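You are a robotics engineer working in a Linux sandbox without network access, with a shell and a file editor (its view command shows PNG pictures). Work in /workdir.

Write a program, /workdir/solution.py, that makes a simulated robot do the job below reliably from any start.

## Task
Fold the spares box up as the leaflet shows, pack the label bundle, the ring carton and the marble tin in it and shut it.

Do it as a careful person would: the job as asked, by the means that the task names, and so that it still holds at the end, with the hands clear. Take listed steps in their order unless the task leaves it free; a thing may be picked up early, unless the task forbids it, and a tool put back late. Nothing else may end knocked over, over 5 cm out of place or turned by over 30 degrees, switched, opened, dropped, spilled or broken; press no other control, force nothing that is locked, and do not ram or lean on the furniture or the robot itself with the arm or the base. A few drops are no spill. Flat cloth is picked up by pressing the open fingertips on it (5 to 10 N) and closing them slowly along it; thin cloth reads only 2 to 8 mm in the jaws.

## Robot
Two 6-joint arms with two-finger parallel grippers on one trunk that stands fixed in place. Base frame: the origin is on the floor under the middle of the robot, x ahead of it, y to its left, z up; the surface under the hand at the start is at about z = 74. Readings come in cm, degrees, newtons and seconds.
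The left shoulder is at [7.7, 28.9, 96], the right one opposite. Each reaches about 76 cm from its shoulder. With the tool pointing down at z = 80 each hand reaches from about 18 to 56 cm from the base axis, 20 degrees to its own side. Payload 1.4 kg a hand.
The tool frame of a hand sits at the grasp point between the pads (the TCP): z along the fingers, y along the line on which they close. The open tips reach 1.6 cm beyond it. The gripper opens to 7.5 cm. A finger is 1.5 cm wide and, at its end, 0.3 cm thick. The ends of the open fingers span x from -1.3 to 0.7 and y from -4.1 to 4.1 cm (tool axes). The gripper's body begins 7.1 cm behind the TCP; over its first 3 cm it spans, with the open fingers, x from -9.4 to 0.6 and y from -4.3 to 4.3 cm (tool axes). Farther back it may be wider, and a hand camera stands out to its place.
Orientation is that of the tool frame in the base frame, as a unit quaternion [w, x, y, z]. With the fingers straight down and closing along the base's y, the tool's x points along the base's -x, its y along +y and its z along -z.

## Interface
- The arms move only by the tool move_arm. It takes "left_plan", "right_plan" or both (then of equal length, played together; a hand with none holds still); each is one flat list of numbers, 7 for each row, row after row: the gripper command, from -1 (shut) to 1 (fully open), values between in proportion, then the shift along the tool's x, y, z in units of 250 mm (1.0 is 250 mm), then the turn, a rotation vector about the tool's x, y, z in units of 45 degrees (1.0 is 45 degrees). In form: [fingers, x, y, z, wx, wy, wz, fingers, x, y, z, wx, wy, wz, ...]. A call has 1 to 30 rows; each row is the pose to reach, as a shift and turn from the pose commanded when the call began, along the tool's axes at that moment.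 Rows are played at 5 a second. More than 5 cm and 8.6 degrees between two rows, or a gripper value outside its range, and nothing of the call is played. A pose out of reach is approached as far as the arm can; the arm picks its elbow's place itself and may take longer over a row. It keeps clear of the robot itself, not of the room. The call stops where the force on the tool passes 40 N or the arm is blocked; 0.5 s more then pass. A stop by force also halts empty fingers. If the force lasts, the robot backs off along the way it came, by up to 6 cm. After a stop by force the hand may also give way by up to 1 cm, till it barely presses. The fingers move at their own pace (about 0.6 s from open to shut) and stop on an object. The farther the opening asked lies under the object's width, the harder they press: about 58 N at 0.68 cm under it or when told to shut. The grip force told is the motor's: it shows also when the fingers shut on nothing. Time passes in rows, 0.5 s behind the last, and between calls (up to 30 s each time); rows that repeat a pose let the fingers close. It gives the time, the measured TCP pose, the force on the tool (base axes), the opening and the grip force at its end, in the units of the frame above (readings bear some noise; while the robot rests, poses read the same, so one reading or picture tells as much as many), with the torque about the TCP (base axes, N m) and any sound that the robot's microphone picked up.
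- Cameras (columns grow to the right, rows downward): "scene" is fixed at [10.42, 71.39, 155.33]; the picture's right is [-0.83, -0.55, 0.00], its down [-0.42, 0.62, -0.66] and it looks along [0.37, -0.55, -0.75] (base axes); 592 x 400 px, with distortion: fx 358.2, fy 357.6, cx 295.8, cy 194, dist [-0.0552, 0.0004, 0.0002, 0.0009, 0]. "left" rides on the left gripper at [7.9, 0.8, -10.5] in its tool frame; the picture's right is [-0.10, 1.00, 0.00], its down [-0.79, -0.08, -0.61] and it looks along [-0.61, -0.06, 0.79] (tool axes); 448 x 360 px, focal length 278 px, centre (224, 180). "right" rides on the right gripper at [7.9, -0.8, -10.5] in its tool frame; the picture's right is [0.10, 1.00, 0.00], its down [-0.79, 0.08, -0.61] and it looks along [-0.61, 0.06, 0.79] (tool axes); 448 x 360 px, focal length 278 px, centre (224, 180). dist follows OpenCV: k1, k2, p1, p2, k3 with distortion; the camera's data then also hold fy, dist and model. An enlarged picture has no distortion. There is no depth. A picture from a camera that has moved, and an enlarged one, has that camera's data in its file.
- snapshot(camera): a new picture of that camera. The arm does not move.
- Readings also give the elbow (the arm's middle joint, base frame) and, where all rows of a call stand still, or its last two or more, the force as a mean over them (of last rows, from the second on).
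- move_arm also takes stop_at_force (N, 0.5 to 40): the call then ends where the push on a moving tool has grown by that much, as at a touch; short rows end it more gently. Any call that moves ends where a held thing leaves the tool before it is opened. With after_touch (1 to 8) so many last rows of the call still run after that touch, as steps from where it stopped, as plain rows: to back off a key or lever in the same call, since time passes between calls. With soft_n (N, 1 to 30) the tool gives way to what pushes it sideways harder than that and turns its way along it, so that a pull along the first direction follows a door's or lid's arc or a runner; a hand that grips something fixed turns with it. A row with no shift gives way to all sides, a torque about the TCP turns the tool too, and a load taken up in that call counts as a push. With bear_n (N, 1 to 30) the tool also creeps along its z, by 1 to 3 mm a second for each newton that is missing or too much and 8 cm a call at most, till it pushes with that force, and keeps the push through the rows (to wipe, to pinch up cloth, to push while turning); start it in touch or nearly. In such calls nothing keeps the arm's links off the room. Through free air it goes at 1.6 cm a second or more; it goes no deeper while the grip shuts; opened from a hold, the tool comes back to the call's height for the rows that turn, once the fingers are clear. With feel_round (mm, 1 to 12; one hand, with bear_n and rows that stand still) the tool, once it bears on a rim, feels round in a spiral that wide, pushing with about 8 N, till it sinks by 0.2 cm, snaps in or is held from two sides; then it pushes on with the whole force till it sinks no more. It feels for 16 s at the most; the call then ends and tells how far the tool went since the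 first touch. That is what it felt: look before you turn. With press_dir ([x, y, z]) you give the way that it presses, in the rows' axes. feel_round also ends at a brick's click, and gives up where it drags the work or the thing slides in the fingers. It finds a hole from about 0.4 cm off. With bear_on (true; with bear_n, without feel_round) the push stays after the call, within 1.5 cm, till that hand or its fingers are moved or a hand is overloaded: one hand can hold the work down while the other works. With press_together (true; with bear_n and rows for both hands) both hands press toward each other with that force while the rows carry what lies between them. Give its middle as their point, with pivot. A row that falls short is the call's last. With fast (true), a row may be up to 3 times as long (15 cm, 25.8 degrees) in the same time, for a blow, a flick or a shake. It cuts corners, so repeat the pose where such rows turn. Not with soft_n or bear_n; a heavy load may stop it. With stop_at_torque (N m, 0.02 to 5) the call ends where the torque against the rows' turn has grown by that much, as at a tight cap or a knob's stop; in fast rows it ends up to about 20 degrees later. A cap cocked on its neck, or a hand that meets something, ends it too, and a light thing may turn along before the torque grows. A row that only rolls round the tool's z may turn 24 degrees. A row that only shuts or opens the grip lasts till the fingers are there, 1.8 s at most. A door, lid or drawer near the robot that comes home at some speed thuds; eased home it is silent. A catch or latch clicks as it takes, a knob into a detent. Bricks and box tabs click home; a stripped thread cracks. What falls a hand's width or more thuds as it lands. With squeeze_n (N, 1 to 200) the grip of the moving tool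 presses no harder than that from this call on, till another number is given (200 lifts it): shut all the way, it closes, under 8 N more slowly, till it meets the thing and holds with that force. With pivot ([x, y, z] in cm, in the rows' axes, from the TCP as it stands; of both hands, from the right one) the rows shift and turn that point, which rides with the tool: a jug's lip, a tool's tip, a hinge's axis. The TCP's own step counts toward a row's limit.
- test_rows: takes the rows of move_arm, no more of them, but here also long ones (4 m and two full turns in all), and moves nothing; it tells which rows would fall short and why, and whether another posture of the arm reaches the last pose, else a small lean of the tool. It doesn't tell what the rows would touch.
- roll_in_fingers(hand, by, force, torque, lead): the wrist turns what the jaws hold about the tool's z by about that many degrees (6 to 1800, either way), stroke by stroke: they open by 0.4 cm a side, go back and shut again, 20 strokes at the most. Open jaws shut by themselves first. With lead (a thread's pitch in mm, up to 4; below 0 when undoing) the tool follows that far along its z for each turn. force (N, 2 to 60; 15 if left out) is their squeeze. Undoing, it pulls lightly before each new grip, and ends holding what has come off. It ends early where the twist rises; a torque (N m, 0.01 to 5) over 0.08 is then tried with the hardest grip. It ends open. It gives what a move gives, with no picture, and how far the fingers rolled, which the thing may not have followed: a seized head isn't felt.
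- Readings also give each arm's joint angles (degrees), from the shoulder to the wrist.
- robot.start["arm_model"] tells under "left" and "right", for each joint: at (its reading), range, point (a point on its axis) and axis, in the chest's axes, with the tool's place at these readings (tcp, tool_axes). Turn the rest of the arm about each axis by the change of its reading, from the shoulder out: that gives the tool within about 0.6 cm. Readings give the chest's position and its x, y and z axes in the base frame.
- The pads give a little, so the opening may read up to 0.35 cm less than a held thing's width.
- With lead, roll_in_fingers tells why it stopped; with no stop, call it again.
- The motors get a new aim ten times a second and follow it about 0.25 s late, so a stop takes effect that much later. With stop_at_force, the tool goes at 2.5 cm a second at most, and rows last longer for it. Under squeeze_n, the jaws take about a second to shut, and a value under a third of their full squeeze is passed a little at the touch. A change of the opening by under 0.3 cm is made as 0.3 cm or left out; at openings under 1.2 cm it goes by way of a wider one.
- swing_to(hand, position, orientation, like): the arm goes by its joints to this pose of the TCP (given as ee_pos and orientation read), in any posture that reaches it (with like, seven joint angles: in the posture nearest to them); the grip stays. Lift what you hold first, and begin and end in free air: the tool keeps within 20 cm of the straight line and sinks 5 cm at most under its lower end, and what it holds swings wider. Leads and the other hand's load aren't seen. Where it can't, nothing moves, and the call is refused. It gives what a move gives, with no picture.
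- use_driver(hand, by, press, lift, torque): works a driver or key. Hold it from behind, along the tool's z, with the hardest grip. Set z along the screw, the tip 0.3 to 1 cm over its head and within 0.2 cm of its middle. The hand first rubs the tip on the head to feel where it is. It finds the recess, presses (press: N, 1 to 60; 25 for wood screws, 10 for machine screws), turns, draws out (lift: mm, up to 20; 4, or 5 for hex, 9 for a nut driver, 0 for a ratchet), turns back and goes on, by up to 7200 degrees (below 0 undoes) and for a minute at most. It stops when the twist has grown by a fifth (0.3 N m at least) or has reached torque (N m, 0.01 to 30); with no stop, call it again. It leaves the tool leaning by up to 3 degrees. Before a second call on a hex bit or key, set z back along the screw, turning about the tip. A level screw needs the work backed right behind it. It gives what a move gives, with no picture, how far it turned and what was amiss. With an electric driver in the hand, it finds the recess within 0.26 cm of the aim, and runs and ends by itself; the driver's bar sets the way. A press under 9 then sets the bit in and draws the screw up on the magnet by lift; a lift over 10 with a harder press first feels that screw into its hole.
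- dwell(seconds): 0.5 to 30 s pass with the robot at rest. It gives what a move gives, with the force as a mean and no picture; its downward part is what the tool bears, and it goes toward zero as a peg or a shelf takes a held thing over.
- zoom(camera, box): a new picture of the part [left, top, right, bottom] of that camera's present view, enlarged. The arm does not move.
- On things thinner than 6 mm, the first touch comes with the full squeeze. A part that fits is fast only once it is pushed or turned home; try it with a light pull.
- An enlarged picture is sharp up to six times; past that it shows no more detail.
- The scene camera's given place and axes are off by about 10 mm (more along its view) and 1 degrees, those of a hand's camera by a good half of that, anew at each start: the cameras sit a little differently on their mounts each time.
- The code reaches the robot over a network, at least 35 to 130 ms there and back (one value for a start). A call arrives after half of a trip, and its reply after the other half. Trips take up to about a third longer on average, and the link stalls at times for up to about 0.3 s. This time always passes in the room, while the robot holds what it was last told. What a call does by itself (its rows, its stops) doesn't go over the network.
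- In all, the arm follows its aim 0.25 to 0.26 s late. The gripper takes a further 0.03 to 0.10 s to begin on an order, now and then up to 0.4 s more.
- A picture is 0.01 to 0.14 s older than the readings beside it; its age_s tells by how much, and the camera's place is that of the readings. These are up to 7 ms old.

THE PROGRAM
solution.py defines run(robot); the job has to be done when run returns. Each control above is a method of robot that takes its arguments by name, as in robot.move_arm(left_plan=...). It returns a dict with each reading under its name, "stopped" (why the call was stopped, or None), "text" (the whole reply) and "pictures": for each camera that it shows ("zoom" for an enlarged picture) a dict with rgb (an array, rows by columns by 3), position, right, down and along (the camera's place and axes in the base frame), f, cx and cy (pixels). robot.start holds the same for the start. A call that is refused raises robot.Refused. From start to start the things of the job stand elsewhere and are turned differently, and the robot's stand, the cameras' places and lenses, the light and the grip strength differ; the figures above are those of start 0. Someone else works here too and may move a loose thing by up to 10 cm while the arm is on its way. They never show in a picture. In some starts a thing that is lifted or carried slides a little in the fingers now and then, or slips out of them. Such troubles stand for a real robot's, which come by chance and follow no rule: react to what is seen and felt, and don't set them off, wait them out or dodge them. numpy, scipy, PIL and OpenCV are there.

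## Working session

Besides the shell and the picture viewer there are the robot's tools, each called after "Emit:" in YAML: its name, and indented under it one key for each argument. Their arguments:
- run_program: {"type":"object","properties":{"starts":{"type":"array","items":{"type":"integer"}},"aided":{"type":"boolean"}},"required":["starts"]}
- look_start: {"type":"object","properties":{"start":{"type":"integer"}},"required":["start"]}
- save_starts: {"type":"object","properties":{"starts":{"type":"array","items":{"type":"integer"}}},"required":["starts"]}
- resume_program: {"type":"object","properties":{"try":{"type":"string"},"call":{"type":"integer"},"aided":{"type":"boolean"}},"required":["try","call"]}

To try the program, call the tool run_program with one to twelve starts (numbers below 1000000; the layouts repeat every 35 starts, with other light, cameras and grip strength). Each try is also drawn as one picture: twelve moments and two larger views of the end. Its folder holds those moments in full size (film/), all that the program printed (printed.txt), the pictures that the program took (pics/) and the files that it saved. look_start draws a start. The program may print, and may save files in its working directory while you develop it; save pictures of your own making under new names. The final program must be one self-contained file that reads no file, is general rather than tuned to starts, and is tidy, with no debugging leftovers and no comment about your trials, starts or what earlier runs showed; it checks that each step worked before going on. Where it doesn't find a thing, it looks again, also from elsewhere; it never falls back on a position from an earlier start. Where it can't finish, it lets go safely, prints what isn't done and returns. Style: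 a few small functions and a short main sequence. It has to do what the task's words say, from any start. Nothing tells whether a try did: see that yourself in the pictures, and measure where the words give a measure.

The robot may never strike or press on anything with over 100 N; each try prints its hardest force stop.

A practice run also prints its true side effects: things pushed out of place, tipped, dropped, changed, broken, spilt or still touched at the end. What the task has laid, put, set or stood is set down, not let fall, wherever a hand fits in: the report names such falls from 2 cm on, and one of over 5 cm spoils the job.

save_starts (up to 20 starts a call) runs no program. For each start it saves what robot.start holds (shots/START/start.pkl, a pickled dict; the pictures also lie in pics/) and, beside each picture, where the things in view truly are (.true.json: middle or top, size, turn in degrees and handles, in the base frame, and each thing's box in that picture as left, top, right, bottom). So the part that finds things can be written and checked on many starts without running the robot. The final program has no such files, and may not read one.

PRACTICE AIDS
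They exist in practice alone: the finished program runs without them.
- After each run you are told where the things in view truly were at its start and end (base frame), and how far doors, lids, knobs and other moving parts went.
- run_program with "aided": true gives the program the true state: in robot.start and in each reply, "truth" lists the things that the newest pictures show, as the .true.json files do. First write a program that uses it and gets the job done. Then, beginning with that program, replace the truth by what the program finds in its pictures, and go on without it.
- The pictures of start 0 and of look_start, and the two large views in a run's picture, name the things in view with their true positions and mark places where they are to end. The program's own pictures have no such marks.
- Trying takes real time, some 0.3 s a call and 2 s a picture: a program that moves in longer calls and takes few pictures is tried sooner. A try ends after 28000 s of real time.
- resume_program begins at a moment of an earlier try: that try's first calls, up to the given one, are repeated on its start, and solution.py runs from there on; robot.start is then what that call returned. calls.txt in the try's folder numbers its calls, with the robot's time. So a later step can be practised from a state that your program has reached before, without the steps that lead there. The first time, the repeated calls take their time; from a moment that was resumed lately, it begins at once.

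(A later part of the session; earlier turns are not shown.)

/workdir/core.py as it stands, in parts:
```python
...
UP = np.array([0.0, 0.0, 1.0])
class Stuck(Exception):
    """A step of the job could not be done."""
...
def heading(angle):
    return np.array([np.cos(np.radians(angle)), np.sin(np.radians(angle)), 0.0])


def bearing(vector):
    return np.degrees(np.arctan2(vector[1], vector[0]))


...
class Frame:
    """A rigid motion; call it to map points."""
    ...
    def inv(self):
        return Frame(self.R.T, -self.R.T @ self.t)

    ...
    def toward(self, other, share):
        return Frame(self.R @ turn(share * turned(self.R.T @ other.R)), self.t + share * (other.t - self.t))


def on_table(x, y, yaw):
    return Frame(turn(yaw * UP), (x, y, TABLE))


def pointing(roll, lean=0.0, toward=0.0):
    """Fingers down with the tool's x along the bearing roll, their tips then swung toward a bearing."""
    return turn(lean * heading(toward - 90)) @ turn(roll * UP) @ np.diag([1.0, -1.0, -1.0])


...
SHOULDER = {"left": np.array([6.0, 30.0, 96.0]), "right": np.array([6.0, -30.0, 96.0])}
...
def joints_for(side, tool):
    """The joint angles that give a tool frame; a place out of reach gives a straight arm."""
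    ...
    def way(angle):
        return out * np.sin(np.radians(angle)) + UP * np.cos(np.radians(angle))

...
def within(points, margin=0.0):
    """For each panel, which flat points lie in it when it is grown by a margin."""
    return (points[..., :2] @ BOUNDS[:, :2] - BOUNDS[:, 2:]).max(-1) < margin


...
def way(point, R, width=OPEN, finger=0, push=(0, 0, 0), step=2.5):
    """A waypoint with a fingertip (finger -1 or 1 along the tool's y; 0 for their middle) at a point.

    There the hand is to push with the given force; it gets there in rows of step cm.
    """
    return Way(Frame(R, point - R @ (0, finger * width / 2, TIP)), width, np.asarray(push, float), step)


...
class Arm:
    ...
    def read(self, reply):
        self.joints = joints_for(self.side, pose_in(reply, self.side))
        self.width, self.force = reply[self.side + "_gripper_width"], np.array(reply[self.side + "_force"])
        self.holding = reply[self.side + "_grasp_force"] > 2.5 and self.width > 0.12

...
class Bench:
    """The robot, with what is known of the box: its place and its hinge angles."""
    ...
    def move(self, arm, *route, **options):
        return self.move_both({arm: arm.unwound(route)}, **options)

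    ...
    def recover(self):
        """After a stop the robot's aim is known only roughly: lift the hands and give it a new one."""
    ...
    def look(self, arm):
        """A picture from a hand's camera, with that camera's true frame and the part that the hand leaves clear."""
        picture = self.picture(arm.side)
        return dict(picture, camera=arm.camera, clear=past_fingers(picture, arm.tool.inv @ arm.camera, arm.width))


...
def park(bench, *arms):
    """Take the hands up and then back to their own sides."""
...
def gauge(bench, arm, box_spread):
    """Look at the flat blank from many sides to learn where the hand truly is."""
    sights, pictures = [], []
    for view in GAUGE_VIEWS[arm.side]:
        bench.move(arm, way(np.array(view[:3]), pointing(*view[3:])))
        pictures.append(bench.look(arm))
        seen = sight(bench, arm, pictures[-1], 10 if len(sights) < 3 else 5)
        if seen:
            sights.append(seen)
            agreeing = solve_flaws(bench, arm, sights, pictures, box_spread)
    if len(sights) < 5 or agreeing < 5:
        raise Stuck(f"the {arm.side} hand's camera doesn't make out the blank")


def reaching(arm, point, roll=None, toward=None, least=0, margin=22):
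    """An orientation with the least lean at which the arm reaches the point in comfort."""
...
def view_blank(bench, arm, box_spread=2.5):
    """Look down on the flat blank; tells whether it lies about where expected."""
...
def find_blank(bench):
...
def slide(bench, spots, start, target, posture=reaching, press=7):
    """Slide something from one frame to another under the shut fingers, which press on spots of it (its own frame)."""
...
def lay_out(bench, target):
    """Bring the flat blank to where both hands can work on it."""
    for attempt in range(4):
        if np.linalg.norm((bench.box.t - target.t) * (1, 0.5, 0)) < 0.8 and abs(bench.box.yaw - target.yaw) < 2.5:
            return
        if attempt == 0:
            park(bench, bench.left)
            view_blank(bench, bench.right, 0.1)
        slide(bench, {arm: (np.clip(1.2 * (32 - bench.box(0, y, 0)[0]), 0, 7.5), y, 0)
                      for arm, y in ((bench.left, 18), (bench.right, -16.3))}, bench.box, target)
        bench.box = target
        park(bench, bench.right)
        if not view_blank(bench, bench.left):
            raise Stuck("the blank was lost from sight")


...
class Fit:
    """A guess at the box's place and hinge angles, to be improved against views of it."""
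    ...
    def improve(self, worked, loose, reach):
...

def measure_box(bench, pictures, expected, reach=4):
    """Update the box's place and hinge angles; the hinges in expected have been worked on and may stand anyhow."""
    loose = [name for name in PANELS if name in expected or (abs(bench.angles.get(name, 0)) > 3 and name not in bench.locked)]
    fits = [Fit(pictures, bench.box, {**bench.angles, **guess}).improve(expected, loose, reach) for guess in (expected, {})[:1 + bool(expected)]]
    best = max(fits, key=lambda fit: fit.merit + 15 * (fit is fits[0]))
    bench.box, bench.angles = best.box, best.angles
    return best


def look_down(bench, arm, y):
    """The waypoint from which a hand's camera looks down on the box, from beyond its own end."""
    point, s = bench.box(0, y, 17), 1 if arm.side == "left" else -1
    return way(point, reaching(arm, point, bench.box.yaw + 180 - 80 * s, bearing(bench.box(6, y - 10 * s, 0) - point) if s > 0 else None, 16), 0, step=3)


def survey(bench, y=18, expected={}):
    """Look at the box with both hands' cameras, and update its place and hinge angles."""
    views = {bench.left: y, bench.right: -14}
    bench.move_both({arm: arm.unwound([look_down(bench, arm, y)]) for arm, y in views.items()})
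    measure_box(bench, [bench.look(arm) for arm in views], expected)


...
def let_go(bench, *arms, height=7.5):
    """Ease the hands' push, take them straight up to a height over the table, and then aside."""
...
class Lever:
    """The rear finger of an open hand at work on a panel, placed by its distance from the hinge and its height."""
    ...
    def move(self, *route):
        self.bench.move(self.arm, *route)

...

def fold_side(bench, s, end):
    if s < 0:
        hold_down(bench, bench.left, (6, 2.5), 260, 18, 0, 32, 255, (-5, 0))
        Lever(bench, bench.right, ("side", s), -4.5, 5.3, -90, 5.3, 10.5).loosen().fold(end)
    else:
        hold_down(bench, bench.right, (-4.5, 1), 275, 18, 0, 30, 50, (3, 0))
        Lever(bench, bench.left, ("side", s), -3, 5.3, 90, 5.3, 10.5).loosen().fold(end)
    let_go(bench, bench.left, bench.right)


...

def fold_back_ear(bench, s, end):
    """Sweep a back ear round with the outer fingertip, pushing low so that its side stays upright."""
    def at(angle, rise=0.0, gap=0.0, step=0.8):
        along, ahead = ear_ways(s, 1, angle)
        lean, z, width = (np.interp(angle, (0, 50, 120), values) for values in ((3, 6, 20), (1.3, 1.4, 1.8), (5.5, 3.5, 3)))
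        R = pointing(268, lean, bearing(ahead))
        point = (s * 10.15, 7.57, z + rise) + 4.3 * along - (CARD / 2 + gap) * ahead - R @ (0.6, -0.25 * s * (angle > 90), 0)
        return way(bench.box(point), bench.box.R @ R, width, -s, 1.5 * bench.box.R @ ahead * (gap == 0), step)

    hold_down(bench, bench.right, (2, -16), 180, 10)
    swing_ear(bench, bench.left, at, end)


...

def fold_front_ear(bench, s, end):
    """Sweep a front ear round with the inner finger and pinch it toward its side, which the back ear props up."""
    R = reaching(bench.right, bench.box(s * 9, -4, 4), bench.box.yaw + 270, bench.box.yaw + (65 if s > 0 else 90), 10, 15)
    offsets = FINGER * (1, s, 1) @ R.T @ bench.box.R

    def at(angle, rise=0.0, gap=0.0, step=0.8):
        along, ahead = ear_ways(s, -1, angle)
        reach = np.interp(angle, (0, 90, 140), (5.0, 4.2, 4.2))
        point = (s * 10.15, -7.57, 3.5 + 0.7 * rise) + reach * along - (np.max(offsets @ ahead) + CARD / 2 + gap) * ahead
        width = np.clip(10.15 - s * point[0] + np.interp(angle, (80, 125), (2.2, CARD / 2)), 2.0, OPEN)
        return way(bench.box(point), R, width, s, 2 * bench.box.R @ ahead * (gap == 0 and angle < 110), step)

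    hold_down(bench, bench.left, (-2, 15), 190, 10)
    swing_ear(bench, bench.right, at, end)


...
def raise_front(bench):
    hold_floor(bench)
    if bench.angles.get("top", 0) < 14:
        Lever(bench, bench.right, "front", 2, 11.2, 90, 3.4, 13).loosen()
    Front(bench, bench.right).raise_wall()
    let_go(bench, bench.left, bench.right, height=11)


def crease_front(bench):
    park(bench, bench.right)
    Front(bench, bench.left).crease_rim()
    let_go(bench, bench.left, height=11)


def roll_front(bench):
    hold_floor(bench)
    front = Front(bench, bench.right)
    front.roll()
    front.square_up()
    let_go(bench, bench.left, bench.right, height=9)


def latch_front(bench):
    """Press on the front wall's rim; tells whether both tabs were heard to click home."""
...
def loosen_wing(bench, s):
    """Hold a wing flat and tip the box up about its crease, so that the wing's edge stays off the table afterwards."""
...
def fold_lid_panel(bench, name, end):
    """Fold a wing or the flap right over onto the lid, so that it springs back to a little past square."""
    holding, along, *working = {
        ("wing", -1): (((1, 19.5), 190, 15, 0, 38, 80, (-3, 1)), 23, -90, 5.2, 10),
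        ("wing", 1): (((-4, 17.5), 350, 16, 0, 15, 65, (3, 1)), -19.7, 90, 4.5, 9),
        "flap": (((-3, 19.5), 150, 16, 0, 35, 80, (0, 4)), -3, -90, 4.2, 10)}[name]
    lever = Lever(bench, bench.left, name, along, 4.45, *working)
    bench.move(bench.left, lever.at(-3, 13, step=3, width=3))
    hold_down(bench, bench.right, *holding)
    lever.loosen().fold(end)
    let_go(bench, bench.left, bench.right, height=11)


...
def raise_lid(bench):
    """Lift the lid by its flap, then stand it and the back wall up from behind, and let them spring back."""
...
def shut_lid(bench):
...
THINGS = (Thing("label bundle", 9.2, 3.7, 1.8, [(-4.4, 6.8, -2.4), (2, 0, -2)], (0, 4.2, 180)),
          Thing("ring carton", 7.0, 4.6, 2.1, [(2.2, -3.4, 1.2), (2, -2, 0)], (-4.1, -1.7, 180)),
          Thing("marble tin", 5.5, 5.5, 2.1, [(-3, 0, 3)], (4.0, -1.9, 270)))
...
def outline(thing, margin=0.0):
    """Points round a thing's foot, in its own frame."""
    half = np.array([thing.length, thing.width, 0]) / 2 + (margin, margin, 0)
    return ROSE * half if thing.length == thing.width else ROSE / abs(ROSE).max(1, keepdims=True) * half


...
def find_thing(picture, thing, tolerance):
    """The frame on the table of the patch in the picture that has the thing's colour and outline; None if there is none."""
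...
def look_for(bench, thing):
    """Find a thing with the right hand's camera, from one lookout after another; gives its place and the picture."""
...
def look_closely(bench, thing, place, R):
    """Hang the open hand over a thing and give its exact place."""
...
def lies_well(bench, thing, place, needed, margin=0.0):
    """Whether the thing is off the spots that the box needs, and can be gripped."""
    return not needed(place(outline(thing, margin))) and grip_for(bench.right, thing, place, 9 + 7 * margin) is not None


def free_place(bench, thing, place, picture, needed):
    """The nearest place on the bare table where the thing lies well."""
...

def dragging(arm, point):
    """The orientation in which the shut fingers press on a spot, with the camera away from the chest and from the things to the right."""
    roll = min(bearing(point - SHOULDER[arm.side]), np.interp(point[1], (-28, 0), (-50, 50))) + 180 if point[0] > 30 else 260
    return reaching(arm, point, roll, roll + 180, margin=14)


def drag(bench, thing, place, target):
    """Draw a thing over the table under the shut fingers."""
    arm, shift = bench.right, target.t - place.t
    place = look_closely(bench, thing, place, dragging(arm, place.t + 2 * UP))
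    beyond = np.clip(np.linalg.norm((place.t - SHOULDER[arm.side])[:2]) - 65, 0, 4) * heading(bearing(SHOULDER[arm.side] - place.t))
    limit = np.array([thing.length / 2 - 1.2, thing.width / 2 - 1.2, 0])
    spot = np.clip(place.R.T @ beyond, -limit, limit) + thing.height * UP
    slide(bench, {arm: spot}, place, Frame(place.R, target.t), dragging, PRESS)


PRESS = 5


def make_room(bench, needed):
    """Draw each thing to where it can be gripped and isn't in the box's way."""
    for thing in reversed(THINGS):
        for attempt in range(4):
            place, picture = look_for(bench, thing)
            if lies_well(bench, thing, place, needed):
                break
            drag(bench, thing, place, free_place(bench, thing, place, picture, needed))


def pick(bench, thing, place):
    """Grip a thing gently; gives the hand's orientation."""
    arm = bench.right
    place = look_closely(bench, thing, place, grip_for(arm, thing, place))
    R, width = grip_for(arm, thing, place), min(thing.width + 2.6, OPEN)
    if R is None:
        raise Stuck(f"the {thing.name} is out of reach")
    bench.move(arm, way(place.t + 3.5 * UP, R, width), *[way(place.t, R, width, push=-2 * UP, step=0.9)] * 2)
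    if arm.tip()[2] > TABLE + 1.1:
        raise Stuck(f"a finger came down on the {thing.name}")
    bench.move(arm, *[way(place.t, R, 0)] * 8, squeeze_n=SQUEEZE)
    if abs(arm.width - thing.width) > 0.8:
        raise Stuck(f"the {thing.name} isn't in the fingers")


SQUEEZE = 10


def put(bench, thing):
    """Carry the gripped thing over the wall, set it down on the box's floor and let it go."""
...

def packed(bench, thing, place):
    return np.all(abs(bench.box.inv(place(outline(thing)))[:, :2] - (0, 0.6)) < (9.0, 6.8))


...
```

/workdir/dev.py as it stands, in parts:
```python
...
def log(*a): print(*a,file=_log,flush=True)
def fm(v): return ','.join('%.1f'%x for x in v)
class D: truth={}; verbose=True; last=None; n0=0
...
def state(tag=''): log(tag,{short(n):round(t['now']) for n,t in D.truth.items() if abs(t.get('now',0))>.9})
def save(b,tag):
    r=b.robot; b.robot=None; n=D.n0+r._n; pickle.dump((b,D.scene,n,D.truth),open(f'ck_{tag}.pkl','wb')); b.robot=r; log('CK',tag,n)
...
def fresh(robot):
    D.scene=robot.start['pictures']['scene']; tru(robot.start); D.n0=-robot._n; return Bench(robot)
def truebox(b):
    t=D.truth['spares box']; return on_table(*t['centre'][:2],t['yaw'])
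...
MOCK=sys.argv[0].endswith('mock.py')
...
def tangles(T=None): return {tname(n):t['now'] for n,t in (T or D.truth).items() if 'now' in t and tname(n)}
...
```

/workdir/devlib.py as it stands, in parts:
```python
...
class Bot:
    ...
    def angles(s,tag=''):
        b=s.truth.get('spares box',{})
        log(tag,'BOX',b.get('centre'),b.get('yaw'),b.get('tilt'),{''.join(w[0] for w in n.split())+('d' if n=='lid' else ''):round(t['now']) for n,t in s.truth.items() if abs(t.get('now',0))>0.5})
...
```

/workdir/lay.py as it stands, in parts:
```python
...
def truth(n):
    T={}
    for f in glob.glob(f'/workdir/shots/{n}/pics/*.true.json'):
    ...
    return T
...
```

```bash
cd /workdir; python3 - <<'EOF'
s=open('parts/7_pack.py').read()
a=s.index('def dragging'); b=s.index('def pick')
s=s[:a]+'''def drag(bench, thing, place, target):
    """Draw a thing over the table under the shut fingers."""
    def posture(arm, point):
        return reaching(arm, point, 275, margin=12)

    place = look_closely(bench, thing, place, posture(bench.right, place.t + 2 * UP))
    spot = place.R.T @ heading(bearing(place.t - SHOULDER["right"])) * 0.9 + thing.height * UP
    slide(bench, {bench.right: spot}, place, Frame(place.R, target.t), posture, 5)


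def make_room(bench, thing, needed):
    """Draw a thing to where it lies well, unless it does already; gives its place."""
    for attempt in range(4):
        place, picture = look_for(bench, thing)
        if lies_well(bench, thing, place, needed):
            return place
        drag(bench, thing, place, free_place(bench, thing, place, picture, needed))
    raise Stuck(f"the {thing.name} couldn't be drawn clear")


'''+s[b:]
a=s.index('def packed')
s=s[:a]+'''def place_in_box(bench, thing):
    """Look into the box; gives the thing's place there (box frame), or None if it isn't inside."""
    bench.move(bench.right, way(bench.box(1.5, 0, 18), bench.box.R @ pointing(180, 18, 180), step=3))
    place = find_thing(bench.look(bench.right), thing, 0.7)
    inside = place and np.all(abs(bench.box.inv(place(outline(thing)))[:, :2] - (0, 0.6)) < (9.2, 7.0))
    return bench.box.inv @ place if inside else None


def pack(bench, thing):
    def needed(points):
        return within(bench.box.inv(points), 2.5)[0].any() and not within(bench.box.inv(points))[0].all()

    park(bench, bench.left)
    pick(bench, thing, make_room(bench, thing, needed))
    put(bench, thing)


'''
s=s.replace('''squeeze_n=SQUEEZE''','squeeze_n=10').replace('SQUEEZE = 10\n\n\n','')
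open('parts/7_pack.py','w').write(s)

s=open('parts/4_cal.py').read()
s=s.replace('''"""Look at the flat blank from many sides to learn where the hand truly is."""
    sights, pictures = [], []''','''"""Look at the flat blank from many sides to learn where the hand truly is; tells whether enough views agree."""
    sights, pictures, agreeing = [], [], 0''')
s=s.replace('''    if len(sights) < 5 or agreeing < 5:
        raise Stuck(f"the {arm.side} hand's camera doesn't make out the blank")
''','''    park(bench, arm)
    return agreeing >= 5
''')
s=s.replace('''        if attempt == 0:
            park(bench, bench.left)
            view_blank(bench, bench.right, 0.1)
''','')
open('parts/4_cal.py','w').write(s)

s=open('parts/4z_survey.py').read()
s=s.replace('''def measure_box(bench, pictures, expected, reach=4):''','''def measure_box(bench, pictures, expected):''')
a=s.index('    fits = [Fit(pictures'); b=s.index('def look_down')
s=s[:a]+'''    fits = []
    for reach in (4, 12):
        for guess in (expected, {})[:1 + bool(expected)]:
            fits.append(Fit(pictures, bench.box, {**bench.angles, **guess}).improve(expected, loose, reach))
            fits[-1].merit += 15 * (guess is expected)
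        best = max(fits, key=lambda fit: fit.merit)
        if best.merit > 450:
            break
    bench.box, bench.angles = best.box, best.angles
    return best


'''+s[b:]
open('parts/4z_survey.py','w').write(s)
s=open('parts/3_ctl.py').read()
open('parts/3_ctl.py','w').write(s)
s=open('parts/5_fold.py').read()
s=s.replace('''if bench.angles.get("top", 0) < 14:''','''if bench.angles.get("top", 0) + bench.angles.get("inner", 0) < 14:''')
open('parts/5_fold.py','w').write(s)
EOF
cat > parts/8_job.py <<'EOF'
# ---------------------------------------------------------------- the job

def retreat(bench):
    """Let go and take both hands clear, whatever has happened."""
    for attempt in range(3):
        try:
            bench.recover()
            return let_go(bench, bench.left, bench.right, height=12)
        except (Stuck, bench.robot.Refused) as why:
            print("While taking the hands clear:", why)


def tried(bench, step, *arguments):
    """Run a step and tell whether it ran through; if not, the hands are taken clear."""
    try:
        step(*arguments)
        return True
    except Stuck as why:
        print("A step was broken off:", why)
        retreat(bench)
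        return False


def achieve(bench, what, done, step, expected={}, tries=4):
    """Repeat a step, with a look at the box after each time, till it is seen to be done."""
    for attempt in range(tries):
        if done():
            return
        tried(bench, step)
        any(tried(bench, survey, bench, expected) for look in range(2))
    if not done():
        raise Stuck(f"couldn't {what}")


def bent_by(bench, *names):
    return sum(bench.angles.get(name, 0) for name in names)


def crease(bench, name, fold, least, end, expected):
    """Fold a panel so far that it stays at the angle least or more; each time a little farther."""
    def step():
        nonlocal end
        rest = bent_by(bench, name)
        end = min(end + (least + 3 - rest) * 1.5 * (rest > least - 20), 178)
        fold(bench, name, end)

    achieve(bench, f"fold the {name if isinstance(name, str) else name[0]}", lambda: bent_by(bench, name) >= least, step, expected)


def line_up(bench, target):
    """Slide the box to where the next step needs it, unless it lies there."""
    def step():
        slide(bench, {bench.left: (0, 24, 0), bench.right: (0, 0 if bent_by(bench, "front") > 5 else -12, 0)}, bench.box, target)
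        bench.box = target
        let_go(bench, bench.left, bench.right)

    achieve(bench, "slide the box into place", lambda: np.linalg.norm((bench.box.t - target.t) * (1, 0.5, 0)) < 1.3
            and abs(bench.box.yaw - target.yaw) < 4, step)


TRAY_PLACE, LID_PLACE = on_table(37.5, 15, 0), on_table(37.2, 3, 0)


def set_up(bench):
    """Find the blank, clear the table for it, lay it out between the hands and gauge them on it."""
    def needed(points):
        return any(within(bench.box.toward(TRAY_PLACE, share).inv(points), margin).any()
                   for share, margin in ((0, 0), (0.33, 0.8), (0.67, 0.8), (1, 2.8)))

    find_blank(bench)
    park(bench, bench.left)
    gauge(bench, bench.right, 2.5)
    for thing in reversed(THINGS):
        tried(bench, make_room, bench, thing, needed)
    park(bench, bench.right)
    view_blank(bench, bench.left, 0.5)
    lay_out(bench, TRAY_PLACE)
    if not (gauge(bench, bench.left, 2.5) and gauge(bench, bench.right, 0.01)):
        raise Stuck("the hands' cameras don't make out the blank")
    survey(bench)


def fold_sides(bench):
    for s in (-1, 1):
        line_up(bench, TRAY_PLACE)
        crease(bench, ("side", s), fold_side, 80, 161 + 2 * s, {("side", s): 84, ("ear", s, 1): -6, ("ear", s, -1): -6})
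    line_up(bench, TRAY_PLACE)


def fold_ears(bench):
    for e, fold, least, end in ((1, fold_back_ear, 84, 166), (-1, fold_front_ear, 78, 158)):
        for s in (-1, 1):
            crease(bench, ("ear", s, e), fold, least, end, {("ear", s, e): least + 6})


def fold_front(bench):
    achieve(bench, "raise the front wall", lambda: bent_by(bench, "front") > 15, lambda: raise_front(bench), dict(front=36, top=25, inner=0))
    achieve(bench, "crease the front wall's rim", lambda: bent_by(bench, "top", "inner") > 42, lambda: crease_front(bench),
            dict(front=21, top=58, inner=6), 2)
    rolled = dict(front=90, top=88, inner=92)
    achieve(bench, "roll the inner wall in", lambda: bent_by(bench, "top", "inner") > 160, lambda: roll_front(bench), rolled)
    if not latch_front(bench):
        raise Stuck("the front wall's tabs didn't click home")
    bench.angles.update(rolled)
    bench.locked = [*rolled, *[name for s in (-1, 1) for name in (("side", s), ("ear", s, -1))]]
    bench.angles.update({name: 90 for name in bench.locked[3:]})
    survey(bench)


def fold_lid(bench):
    for wing in (("wing", -1), ("wing", 1)):
        line_up(bench, LID_PLACE)
        achieve(bench, "loosen a wing", lambda: bent_by(bench, wing) > 8, lambda: loosen_wing(bench, wing[1]), {wing: 18})
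        crease(bench, wing, fold_lid_panel, 87, 174, {wing: 95})
    crease(bench, "flap", fold_lid_panel, 42, 98, dict(flap=55))
    achieve(bench, "raise the lid", lambda: bent_by(bench, "back", "lid") > 22, lambda: raise_lid(bench), dict(back=33, lid=0))


def pack_things(bench):
    for thing in THINGS:
        achieve(bench, f"pack the {thing.name}", lambda: place_in_box(bench, thing), lambda: pack(bench, thing), tries=6)


def shut_box(bench):
    achieve(bench, "shut the lid", lambda: bent_by(bench, "back", "lid") > 172, lambda: shut_lid(bench), dict(back=88, lid=93, flap=86))


STEPS = {"lay the blank out": set_up, "stand the sides up": fold_sides, "fold the ears in": fold_ears,
         "roll the front wall over": fold_front, "fold the lid up": fold_lid, "pack the three things": pack_things,
         "shut the box": shut_box}


def run(robot):
    bench, open_steps = Bench(robot), list(STEPS)
    try:
        for what, step in STEPS.items():
            step(bench)
            open_steps.remove(what)
    except (Stuck, robot.Refused) as why:
        print(f"Stopped: {why}. Not done: {', '.join(open_steps)}.")
        retreat(bench)
    tried(bench, park, bench, bench.left, bench.right)
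EOF
python3 - <<'EOF'
s=open('/workdir/parts/5_fold.py').read()
s=s.replace('''def fold_side(bench, s, end):
    if s < 0:''','''def fold_side(bench, name, end):
    if name[1] < 0:''').replace('Lever(bench, bench.right, ("side", s),','Lever(bench, bench.right, name,').replace('Lever(bench, bench.left, ("side", s),','Lever(bench, bench.left, name,')
s=s.replace('''def fold_back_ear(bench, s, end):
    """Sweep a back ear round with the outer fingertip, pushing low so that its side stays upright."""
''','''def fold_back_ear(bench, name, end):
    """Sweep a back ear round with the outer fingertip, pushing low so that its side stays upright."""
    s = name[1]

''')
s=s.replace('''def fold_front_ear(bench, s, end):
    """Sweep a front ear round with the inner finger and pinch it toward its side, which the back ear props up."""
''','''def fold_front_ear(bench, name, end):
    """Sweep a front ear round with the inner finger and pinch it toward its side, which the back ear props up."""
    s = name[1]
''')
open('/workdir/parts/5_fold.py','w').write(s)
s=open('/workdir/parts/4z_survey.py').read()
s=s.replace('def survey(bench, y=18, expected={}):','def survey(bench, expected={}):').replace('views = {bench.left: y, bench.right: -14}','views = {bench.left: 33 if bench.box.t[1] < 9 else 18, bench.right: -14}')
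open('/workdir/parts/4z_survey.py','w').write(s)
EOF
cat >> dev.py <<'EOF'

_measure=core.measure_box
def nm(k): return k if isinstance(k,str) else k[0][0]+''.join('-+'[v>0] for v in k[1:])
def measure_log(b,pics,expected):
    if MOCK: return
    prior=(b.box,dict(b.angles)); f=_measure(b,pics,expected)
    for p,q in zip(D.pics[-len(pics):],pics): p['pic']=q; p['fit']=(b.box,dict(b.angles)); p['expected']=expected; p['locked']=b.locked
    if 'spares box' not in D.truth:
        log(D.n0+b.robot._n,'survey m%.0f'%f.merit,fm([*b.box.t[:2],b.box.yaw]),*['%s=%.0f'%(nm(k),v) for k,v in b.angles.items() if k in expected or abs(v-prior[1].get(k,0))>6]); return f
    if not hasattr(b,'off'): b.off=b.box@truebox(b).inv; log('off',fm(b.box.t-truebox(b).t),b.box.yaw-truebox(b).yaw)
    tb=b.off@truebox(b); ta=tangles(); t=D.truth['spares box']
    for p in D.pics[-len(pics):]: p['true']=(tb,ta)
    e=np.r_[tb.inv(b.box.t)[:2],b.box.yaw-tb.yaw]
    log(D.n0+b.robot._n,'survey m%.0f'%f.merit,fm([*b.box.t[:2],b.box.yaw]),*(['ERR',fm(e)] if max(abs(e)/(.6,.6,1.8))>1 else []),*(['T%g'%t['tilt']] if t['tilt'] else []),
        *['%s=%.0f(%+.0f)'%(nm(k),v,b.angles.get(k,0)-v) for k,v in ta.items() if (k in expected and not(k[0]=='ear' and v<0)) or abs(b.angles.get(k,0)-v)>8 or abs(v-D.prev.get(k,0))>15]); D.prev=ta
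    return f
D.prev={}
core.measure_box=measure_log
_tried=core.tried
def tried_log(b,step,*a):
    ok=_tried(b,step,*a)
    if not ok: log('NOTE broken off')
    return ok
core.tried=tried_log
def steps(b,first='set_up',last='shut_box'):
    names=[f.__name__ for f in STEPS.values()]
    for n in names[names.index(first):names.index(last)+1]:
        D.verbose=n!='set_up'; getattr(core,n)(b); save(b,n)
EOF
cat > solution.py <<'EOF'
import sys; sys.path.insert(0,'/workdir')
from dev import *
@guard
def run(robot):
    b=fresh(robot); steps(b); park(b,b.left,b.right); state()
EOF
cat > brief.sh <<'EOF'
# brief.sh N: key lines of the last N runs
for d in $(ls -d /workdir/runs/* | tail -${1:-1}); do echo "== $d"; grep -E "survey m|STUCK|SOUND|CK|Stuck|Error|^off|^ \{|NOTE|target" $d/log.txt | cut -c1-${2:-150} | sed 's/ survey//' | tr '\n' '|'; echo; cat $d/printed.txt | cut -c1-130; done
EOF
sh build.sh; python3 - <<'EOF'
import sys; sys.path.insert(0,'/workdir')
from core import *
B=on_table(37.2,3,0)
print(joints_for('right',way(B(1.5,0,18),pointing(180,18,180)).tool).round())
for t in THINGS: print(joints_for('right',way(B(*t.spot[:2],0),pointing(t.spot[2],20,t.spot[2]+180)).tool).round())
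EOF
```

```text
[ 38.  70.  14. 110.  11.  36.]
[ 52.  54.  78.  36. -16.  50.]
[ 51.  40. 103.  23. -15.  50.]
[ 40.  50.  84.  32.  15. -49.]
```

Emit:
run_program:
  starts: [0,2]
  aided: true

```text
start 0: the program ran to its end; ended at 455 s after 208 calls; force stops 0; side effects: none; picture: runs/113_start0/film.png
truly, at the start (base frame, cm): spares box middle [41.7, 13.0, 74.1], turned 29.0 degrees; label bundle middle [62.3, -26.2, 74.9], turned 152.0 degrees; spares box inside top [41.7, 13.2, 74.3], turned 29.0 degrees; ring carton middle [43.5, -22.5, 75.0], turned 95.0 degrees; marble tin middle [30.0, -28.0, 75.0], turned -134.0 degrees; spares box left side middle [30.6, 6.8, 74.1], turned to 0.0 degrees (shut 90.0, open 0.0); spindle gear middle [43.9, -33.5, 77.5], turned -90.0 degrees; spares box left back ear middle [25.4, 15.9, 74.1], turned to 0.0 degrees (shut 90.0, open 0.0); spares box back wall middle [36.6, 22.3, 74.1], turned to -0.0 degrees (shut 90.0, open 0.0); big gear middle [34.4, -41.5, 77.0], turned -90.0 degrees; spares box left front ear middle [35.7, -2.4, 74.1], turned to -0.0 degrees (shut 90.0, open 0.0); spares box front wall middle [46.9, 3.8, 74.1], turned to -0.0 degrees (shut 90.0, open 0.0); spindle gear middle [52.4, -33.5, 77.5], turned -90.0 degrees; spares box left lid wing middle [21.3, 25.6, 74.1], turned to 0.0 degrees (shut 90.0, open 0.0); spares box wall top middle [48.4, 1.2, 74.1], turned to -0.0 degrees (shut 90.0, open 0.0); idler gear middle [45.4, -42.5, 75.4], turned -90.0 degrees
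truly, at the end (base frame, cm): spares box middle [38.6, 14.8, 74.2], turned 4.0 degrees; label bundle middle [62.3, -26.2, 74.9], turned 152.0 degrees; spares box inside top [38.6, 15.0, 74.3], turned 4.0 degrees; marble tin middle [30.0, -28.0, 75.0], turned -134.0 degrees; spares box wall top middle [39.5, 1.3, 74.2], turned to 0.2 degrees (shut 90.0, open 0.0); spares box inner wall middle [39.7, -1.7, 74.2], turned to -0.1 degrees (shut 90.0, open 0.0); spares box lid middle [37.2, 35.4, 74.2], turned to 0.0 degrees (shut 90.0, open 0.0); spares box front wall middle [39.3, 4.3, 74.2], turned to -0.1 degrees (shut 90.0, open 0.0); spares box left front ear middle [27.6, 3.7, 76.5], turned to -17.7 degrees (shut 90.0, open 0.0); spares box back wall middle [37.9, 25.4, 74.2], turned to -0.1 degrees (shut 90.0, open 0.0); spares box left back ear middle [30.1, 22.0, 77.5], turned to 87.8 degrees (shut 90.0, open 0.0); spares box right front ear middle [51.4, 5.6, 76.5], turned to -33.7 degrees (shut 90.0, open 0.0); spares box lid flap middle [36.6, 45.0, 74.2], turned to 0.0 degrees (shut 90.0, open 0.0); spares box left lid wing middle [25.5, 34.9, 74.2], turned to 0.1 degrees (shut 90.0, open 0.0); spares box right back ear middle [50.1, 25.6, 76.5], turned to -33.9 degrees (shut 90.0, open 0.0); spares box right lid wing middle [48.9, 36.5, 74.2], turned to 0.0 degrees (shut 90.0, open 0.0)
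truly, parts that move: spares box left side turns from 90 (shut) to 0 (open) degrees: 0 at the start, 0 to 150.2 on the way, 75.5 at the end; spares box left back ear turns from 90 (shut) to 0 (open) degrees: 0 at the start, -40.9 to 158.8 on the way, 87.8 at the end; spares box back wall turns from 90 (shut) to 0 (open) degrees: -0 at the start, -0.1 to -0 on the way, -0.1 at the end; spares box left front ear turns from 90 (shut) to 0 (open) degrees: -0 at the start, -41 to -0 on the way, -17.7 at the end; spares box front wall turns from 90 (shut) to 0 (open) degrees: -0 at the start, -0.1 to -0 on the way, -0.1 at the end; spares box left lid wing turns from 90 (shut) to 0 (open) degrees: 0 at the start, 0 to 0.1 on the way, 0.1 at the end; spares box wall top turns from 90 (shut) to 0 (open) degrees: -0 at the start, -0.1 to 0.2 on the way, 0.2 at the end; spares box lid turns from 90 (shut) to 0 (open) degrees: -0 at the start, -0 to -0 on the way, 0 at the end

start 2: the program ran to its end; ended at 363 s after 190 calls; force stops 0; side effects: none; picture: runs/113_start2/film.png
truly, at the start (base frame, cm): spares box middle [47.1, 8.2, 74.1], turned 19.0 degrees; label bundle middle [72.2, -13.6, 74.9], turned -3.0 degrees; spares box inside top [47.0, 8.3, 74.3], turned 19.0 degrees; ring carton middle [49.9, -20.5, 75.0], turned 115.0 degrees; marble tin middle [38.3, -17.4, 75.0], turned -80.0 degrees; spares box left back ear middle [31.6, 13.9, 74.1], turned to 0.0 degrees (shut 90.0, open 0.0); spares box left side middle [35.0, 4.0, 74.1], turned to 0.0 degrees (shut 90.0, open 0.0); spares box left lid wing middle [29.2, 24.2, 74.1], turned to 0.0 degrees (shut 90.0, open 0.0); spares box back wall middle [43.6, 18.2, 74.1], turned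 to -0.0 degrees (shut 90.0, open 0.0); spares box lid middle [40.4, 27.7, 74.1], turned to -0.0 degrees (shut 90.0, open 0.0); spares box left front ear middle [38.4, -5.9, 74.1], turned to -0.0 degrees (shut 90.0, open 0.0); spindle gear middle [48.9, -28.5, 77.5], turned -90.0 degrees; big gear middle [39.4, -36.5, 77.0], turned -90.0 degrees; spares box lid flap middle [37.3, 36.7, 74.1], turned to 0.0 degrees (shut 90.0, open 0.0); spares box front wall middle [50.5, -1.9, 74.1], turned to -0.0 degrees (shut 90.0, open 0.0); spares box right back ear middle [55.8, 22.2, 74.1], turned to 0.0 degrees (shut 90.0, open 0.0)
truly, at the end (base frame, cm): spares box middle [37.9, 15.4, 74.2], turned 3.0 degrees; label bundle middle [64.0, -16.1, 74.9], turned -4.0 degrees; spares box inside top [37.9, 15.6, 74.3], turned 3.0 degrees; ring carton middle [49.9, -20.5, 75.0], turned 115.0 degrees; marble tin middle [38.3, -17.4, 75.0], turned -80.0 degrees; spares box wall top middle [38.7, 1.9, 74.2], turned to 0.2 degrees (shut 90.0, open 0.0); spares box inner wall middle [38.8, -1.1, 74.2], turned to 0.0 degrees (shut 90.0, open 0.0); spares box front wall middle [38.5, 4.9, 74.1], turned to 0.0 degrees (shut 90.0, open 0.0); spares box lid middle [36.8, 36.0, 74.1], turned to 0.0 degrees (shut 90.0, open 0.0); spares box left front ear middle [27.4, 4.4, 76.7], turned to -15.0 degrees (shut 90.0, open 0.0); spares box back wall middle [37.3, 26.0, 74.2], turned to -0.0 degrees (shut 90.0, open 0.0); spares box right front ear middle [50.4, 6.2, 76.8], turned to -37.8 degrees (shut 90.0, open 0.0); spares box left back ear middle [26.2, 25.2, 76.7], turned to -14.9 degrees (shut 90.0, open 0.0); spares box right back ear middle [49.2, 26.0, 76.8], turned to -37.8 degrees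 (shut 90.0, open 0.0); spares box lid flap middle [36.2, 45.6, 74.2], turned to 0.0 degrees (shut 90.0, open 0.0); spares box left lid wing middle [25.0, 35.7, 74.2], turned to 0.0 degrees (shut 90.0, open 0.0)
truly, parts that move: spares box left back ear turns from 90 (shut) to 0 (open) degrees: 0 at the start, -34.8 to 0 on the way, -14.9 at the end; spares box left side turns from 90 (shut) to 0 (open) degrees: 0 at the start, -0.9 to 148.7 on the way, 84.3 at the end; spares box left lid wing turns from 90 (shut) to 0 (open) degrees: 0 at the start, 0 to 0 on the way, 0 at the end; spares box back wall turns from 90 (shut) to 0 (open) degrees: -0 at the start, -0 to -0 on the way, -0 at the end; spares box lid turns from 90 (shut) to 0 (open) degrees: -0 at the start, -0 to -0 on the way, 0 at the end; spares box left front ear turns from 90 (shut) to 0 (open) degrees: -0 at the start, -34.9 to -0 on the way, -15 at the end; spares box lid flap turns from 90 (shut) to 0 (open) degrees: 0 at the start, 0 to 0 on the way, 0 at the end; spares box front wall turns from 90 (shut) to 0 (open) degrees: -0 at the start, -0 to -0 on the way, 0 at the end
```

```bash
cd /workdir; ./brief.sh 2
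```

```text
== /workdir/runs/113_start0
off -0.1,0.1,0.0 0.03254625605855832|94 m775 38.2,14.4,3.0|CK set_up 94|115 m606 39.7,14.2,8.7 s-=85(+0) e-+=-18(+3) e--=-18(+3)|122 m638 38.8,14.8,3.3|153 m475 38.3,15.2,3.3 e++=-34(+6) s+=89(+0) e+-=-34(+6)|CK fold_sides 153|164 m648 38.5,15.2,3.3 e-+=88(-2)|175 m696 38.3,15.2,3.3|186 m755 38.5,15.4,4.3|197 m680 38.5,15.5,3.3|208 m710 38.5,15.3,3.3|run:5 steps:156 fold_ears:1511 crease:1465 achieve:1450 Stuck("couldn't fold the ear")|
== /workdir/runs/113_start2
  target 61.4,-16.9|off 0.2,-0.2,0.0 -0.6106261147260108|95 m714 39.0,14.2,4.4|CK set_up 95|102 m763 38.2,15.0,2.3|123 m693 39.4,14.3,8.0 s-=85(-1)|130 m707 38.4,15.0,3.3|162 m481 38.2,15.2,3.3 e++=-38(+35) s+=91(-36) e+-=-38(+36)|176 m459 38.2,15.3,3.3 e++=-38(+35) s+=91(-35) e+-=-38(+36)|
```

```bash
cd /workdir; ls; wc -l parts/*.py dev.py solution.py; cat solution.py; tail -30 runs/113_start2/log.txt; tail -20 runs/113_start2/printed.txt
```

```text
__pycache__
brief.sh
build.sh
coll.py
core.py
dev.py
devlib.py
fitk.py
kin.py
last.sh
lay.py
mock.py
mont.py
my
parts
pics
plan.py
rect.py
rect2.py
runs
shots
solution.py
start0
t1.py
t10.py
t11.py
t12.py
t13.py
t14.py
t15.py
t16.py
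t17.py
t18.py
t19.py
t2.py
t20.py
t21.py
t22.py
t23.py
t24.py
t25.py
t26.py
t27.py
t28.py
t29.py
t3.py
t30.py
t4.py
t5.py
t6.py
t7.py
t8.py
t9.py
tmp
vis.py
  133 parts/1_geo.py
  264 parts/2_vis.py
  175 parts/3_ctl.py
  134 parts/4_cal.py
  122 parts/4z_survey.py
  317 parts/5_fold.py
  109 parts/6_lid.py
  164 parts/7_pack.py
  142 parts/8_job.py
  156 dev.py
    5 solution.py
 1721 total
import sys; sys.path.insert(0,'/workdir')
from dev import *
@guard
def run(robot):
    b=fresh(robot); steps(b); park(b,b.left,b.right); state()
153 fold l 5.1,3.0,3.0 e1.0,-0.0,0.6 F0,1,8 w2.5 rs=142 rbe=-14 rfe=-14
154 fold l 5.0,3.0,2.8 e1.0,0.0,0.8 F1,1,11 w2.4 rs=145 rbe=-22 rfe=-22
155 fold l 4.9,3.0,2.5 e0.9,0.0,0.5 F2,2,15 w2.1 rs=149 rbe=-35 rfe=-35
156 fold l 4.5,3.1,1.8 e0.5,0.1,-0.2 F4,2,14 w2.1 rs=160 rbe=-73 rfe=-73
wait rbe=-74 rfe=-74
158 fold l 7.1,3.1,5.0 e-0.6,0.1,0.4 F2,0,-1 w3.0 rs=108 rbe=-38 rfe=-38
159 let_go l 6.0,13.8,9.1 e-0.1,0.2,-0.3 F4,0,-1 w3.0 r -6.3,-16.7,9.3 e-0.2,-0.5,-0.3 F2,2,-0 w0.0 [37.9,15.4 3] rs=91
162 survey m481 38.2,15.2,3.3 e++=-38(+35) s+=91(-36) e+-=-38(+36)
163 come_in r -5.5,0.0,-0.2 e-1.0,-1.0,-0.5 F-6,-2,24 w0.0 
165 come_in l 12.3,2.8,2.1 e-0.4,-0.2,-0.4 F0,-0,1 w7.5 
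166 fold l 6.0,2.9,4.3 e-2.9,-0.1,-0.2 F6,-1,-1 w3.0 rs=120
167 fold l 5.4,3.0,4.0 e-1.5,-0.0,-0.2 F-2,1,1 w3.0 rs=129
168 fold l 5.2,3.0,2.9 e-0.2,-0.0,-0.0 F-4,1,2 w2.7 rs=143
169 fold l 5.0,3.0,2.6 e-0.1,-0.0,0.7 F-3,1,6 w2.4 rs=148 rbe=-40 rfe=-40
170 fold l 5.0,3.0,2.4 e-0.2,-0.0,0.5 F-4,-1,6 w2.3 rs=150 rbe=-47 rfe=-47
wait rbe=-49 rfe=-49
172 fold l 8.5,3.2,4.3 e-0.3,0.2,-0.3 F3,-0,-1 w3.0 rs=92 rbe=-38 rfe=-38
173 let_go l 6.2,13.8,9.4 e-0.1,0.2,-0.1 F3,0,-0 w3.0 r -6.5,-16.5,9.3 e-0.2,-0.3,-0.3 F2,2,-1 w0.0 rs=91
176 survey m459 38.2,15.3,3.3 e++=-38(+35) s+=91(-35) e+-=-38(+36)
177 come_in r -5.5,0.1,-0.2 e-1.0,-0.9,-0.5 F-5,-1,24 w0.0 
179 come_in l 12.1,2.8,2.2 e-0.5,-0.2,-0.3 F-0,0,1 w7.5 
180 fold l 6.0,3.0,4.3 e-2.9,0.0,-0.2 F4,1,-1 w3.0 rs=120
181 fold l 5.3,3.0,4.0 e-1.5,-0.0,-0.2 F-1,1,2 w3.0 rs=129
182 fold l 5.1,3.1,3.0 e-0.3,0.1,0.0 F-4,2,2 w2.7 rs=143
183 fold l 5.0,3.0,2.6 e-0.1,-0.0,0.7 F-4,2,5 w2.1 rs=149 rbe=-43 rfe=-43
184 fold l 5.0,3.0,2.4 e-0.2,0.0,0.5 F-0,1,6 w2.1 rs=150 rbe=-48 rfe=-48
wait 
186 fold l 8.6,3.1,4.4 e-0.2,0.1,-0.1 F4,-1,-1 w3.0 rs=92 rbe=-38 rfe=-38
187 let_go l 6.3,13.8,9.3 e-0.0,0.2,-0.1 F4,0,0 w3.0 r -6.4,-16.5,9.5 e-0.2,-0.3,-0.1 F1,2,-0 w0.0 
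run:5 steps:156 fold_sides:1504 crease:1465 achieve:1448 <genexpr>:1448 tried_log:149 tried:1434 survey:826 measure_log:134 measure_box:807 improve:786 shift:767 score:762 <genexpr>:762 support:740 sample:250 error("OpenCV(4.12.0) /io/opencv/modules/imgproc/src/imgwarp.cpp:1713: error: (-215:Assertion failed) dst.cols < SHRT_MAX && dst.rows < SHRT_MAX && src.cols < SHRT_MAX && src.rows < SHRT_MAX in functi
```

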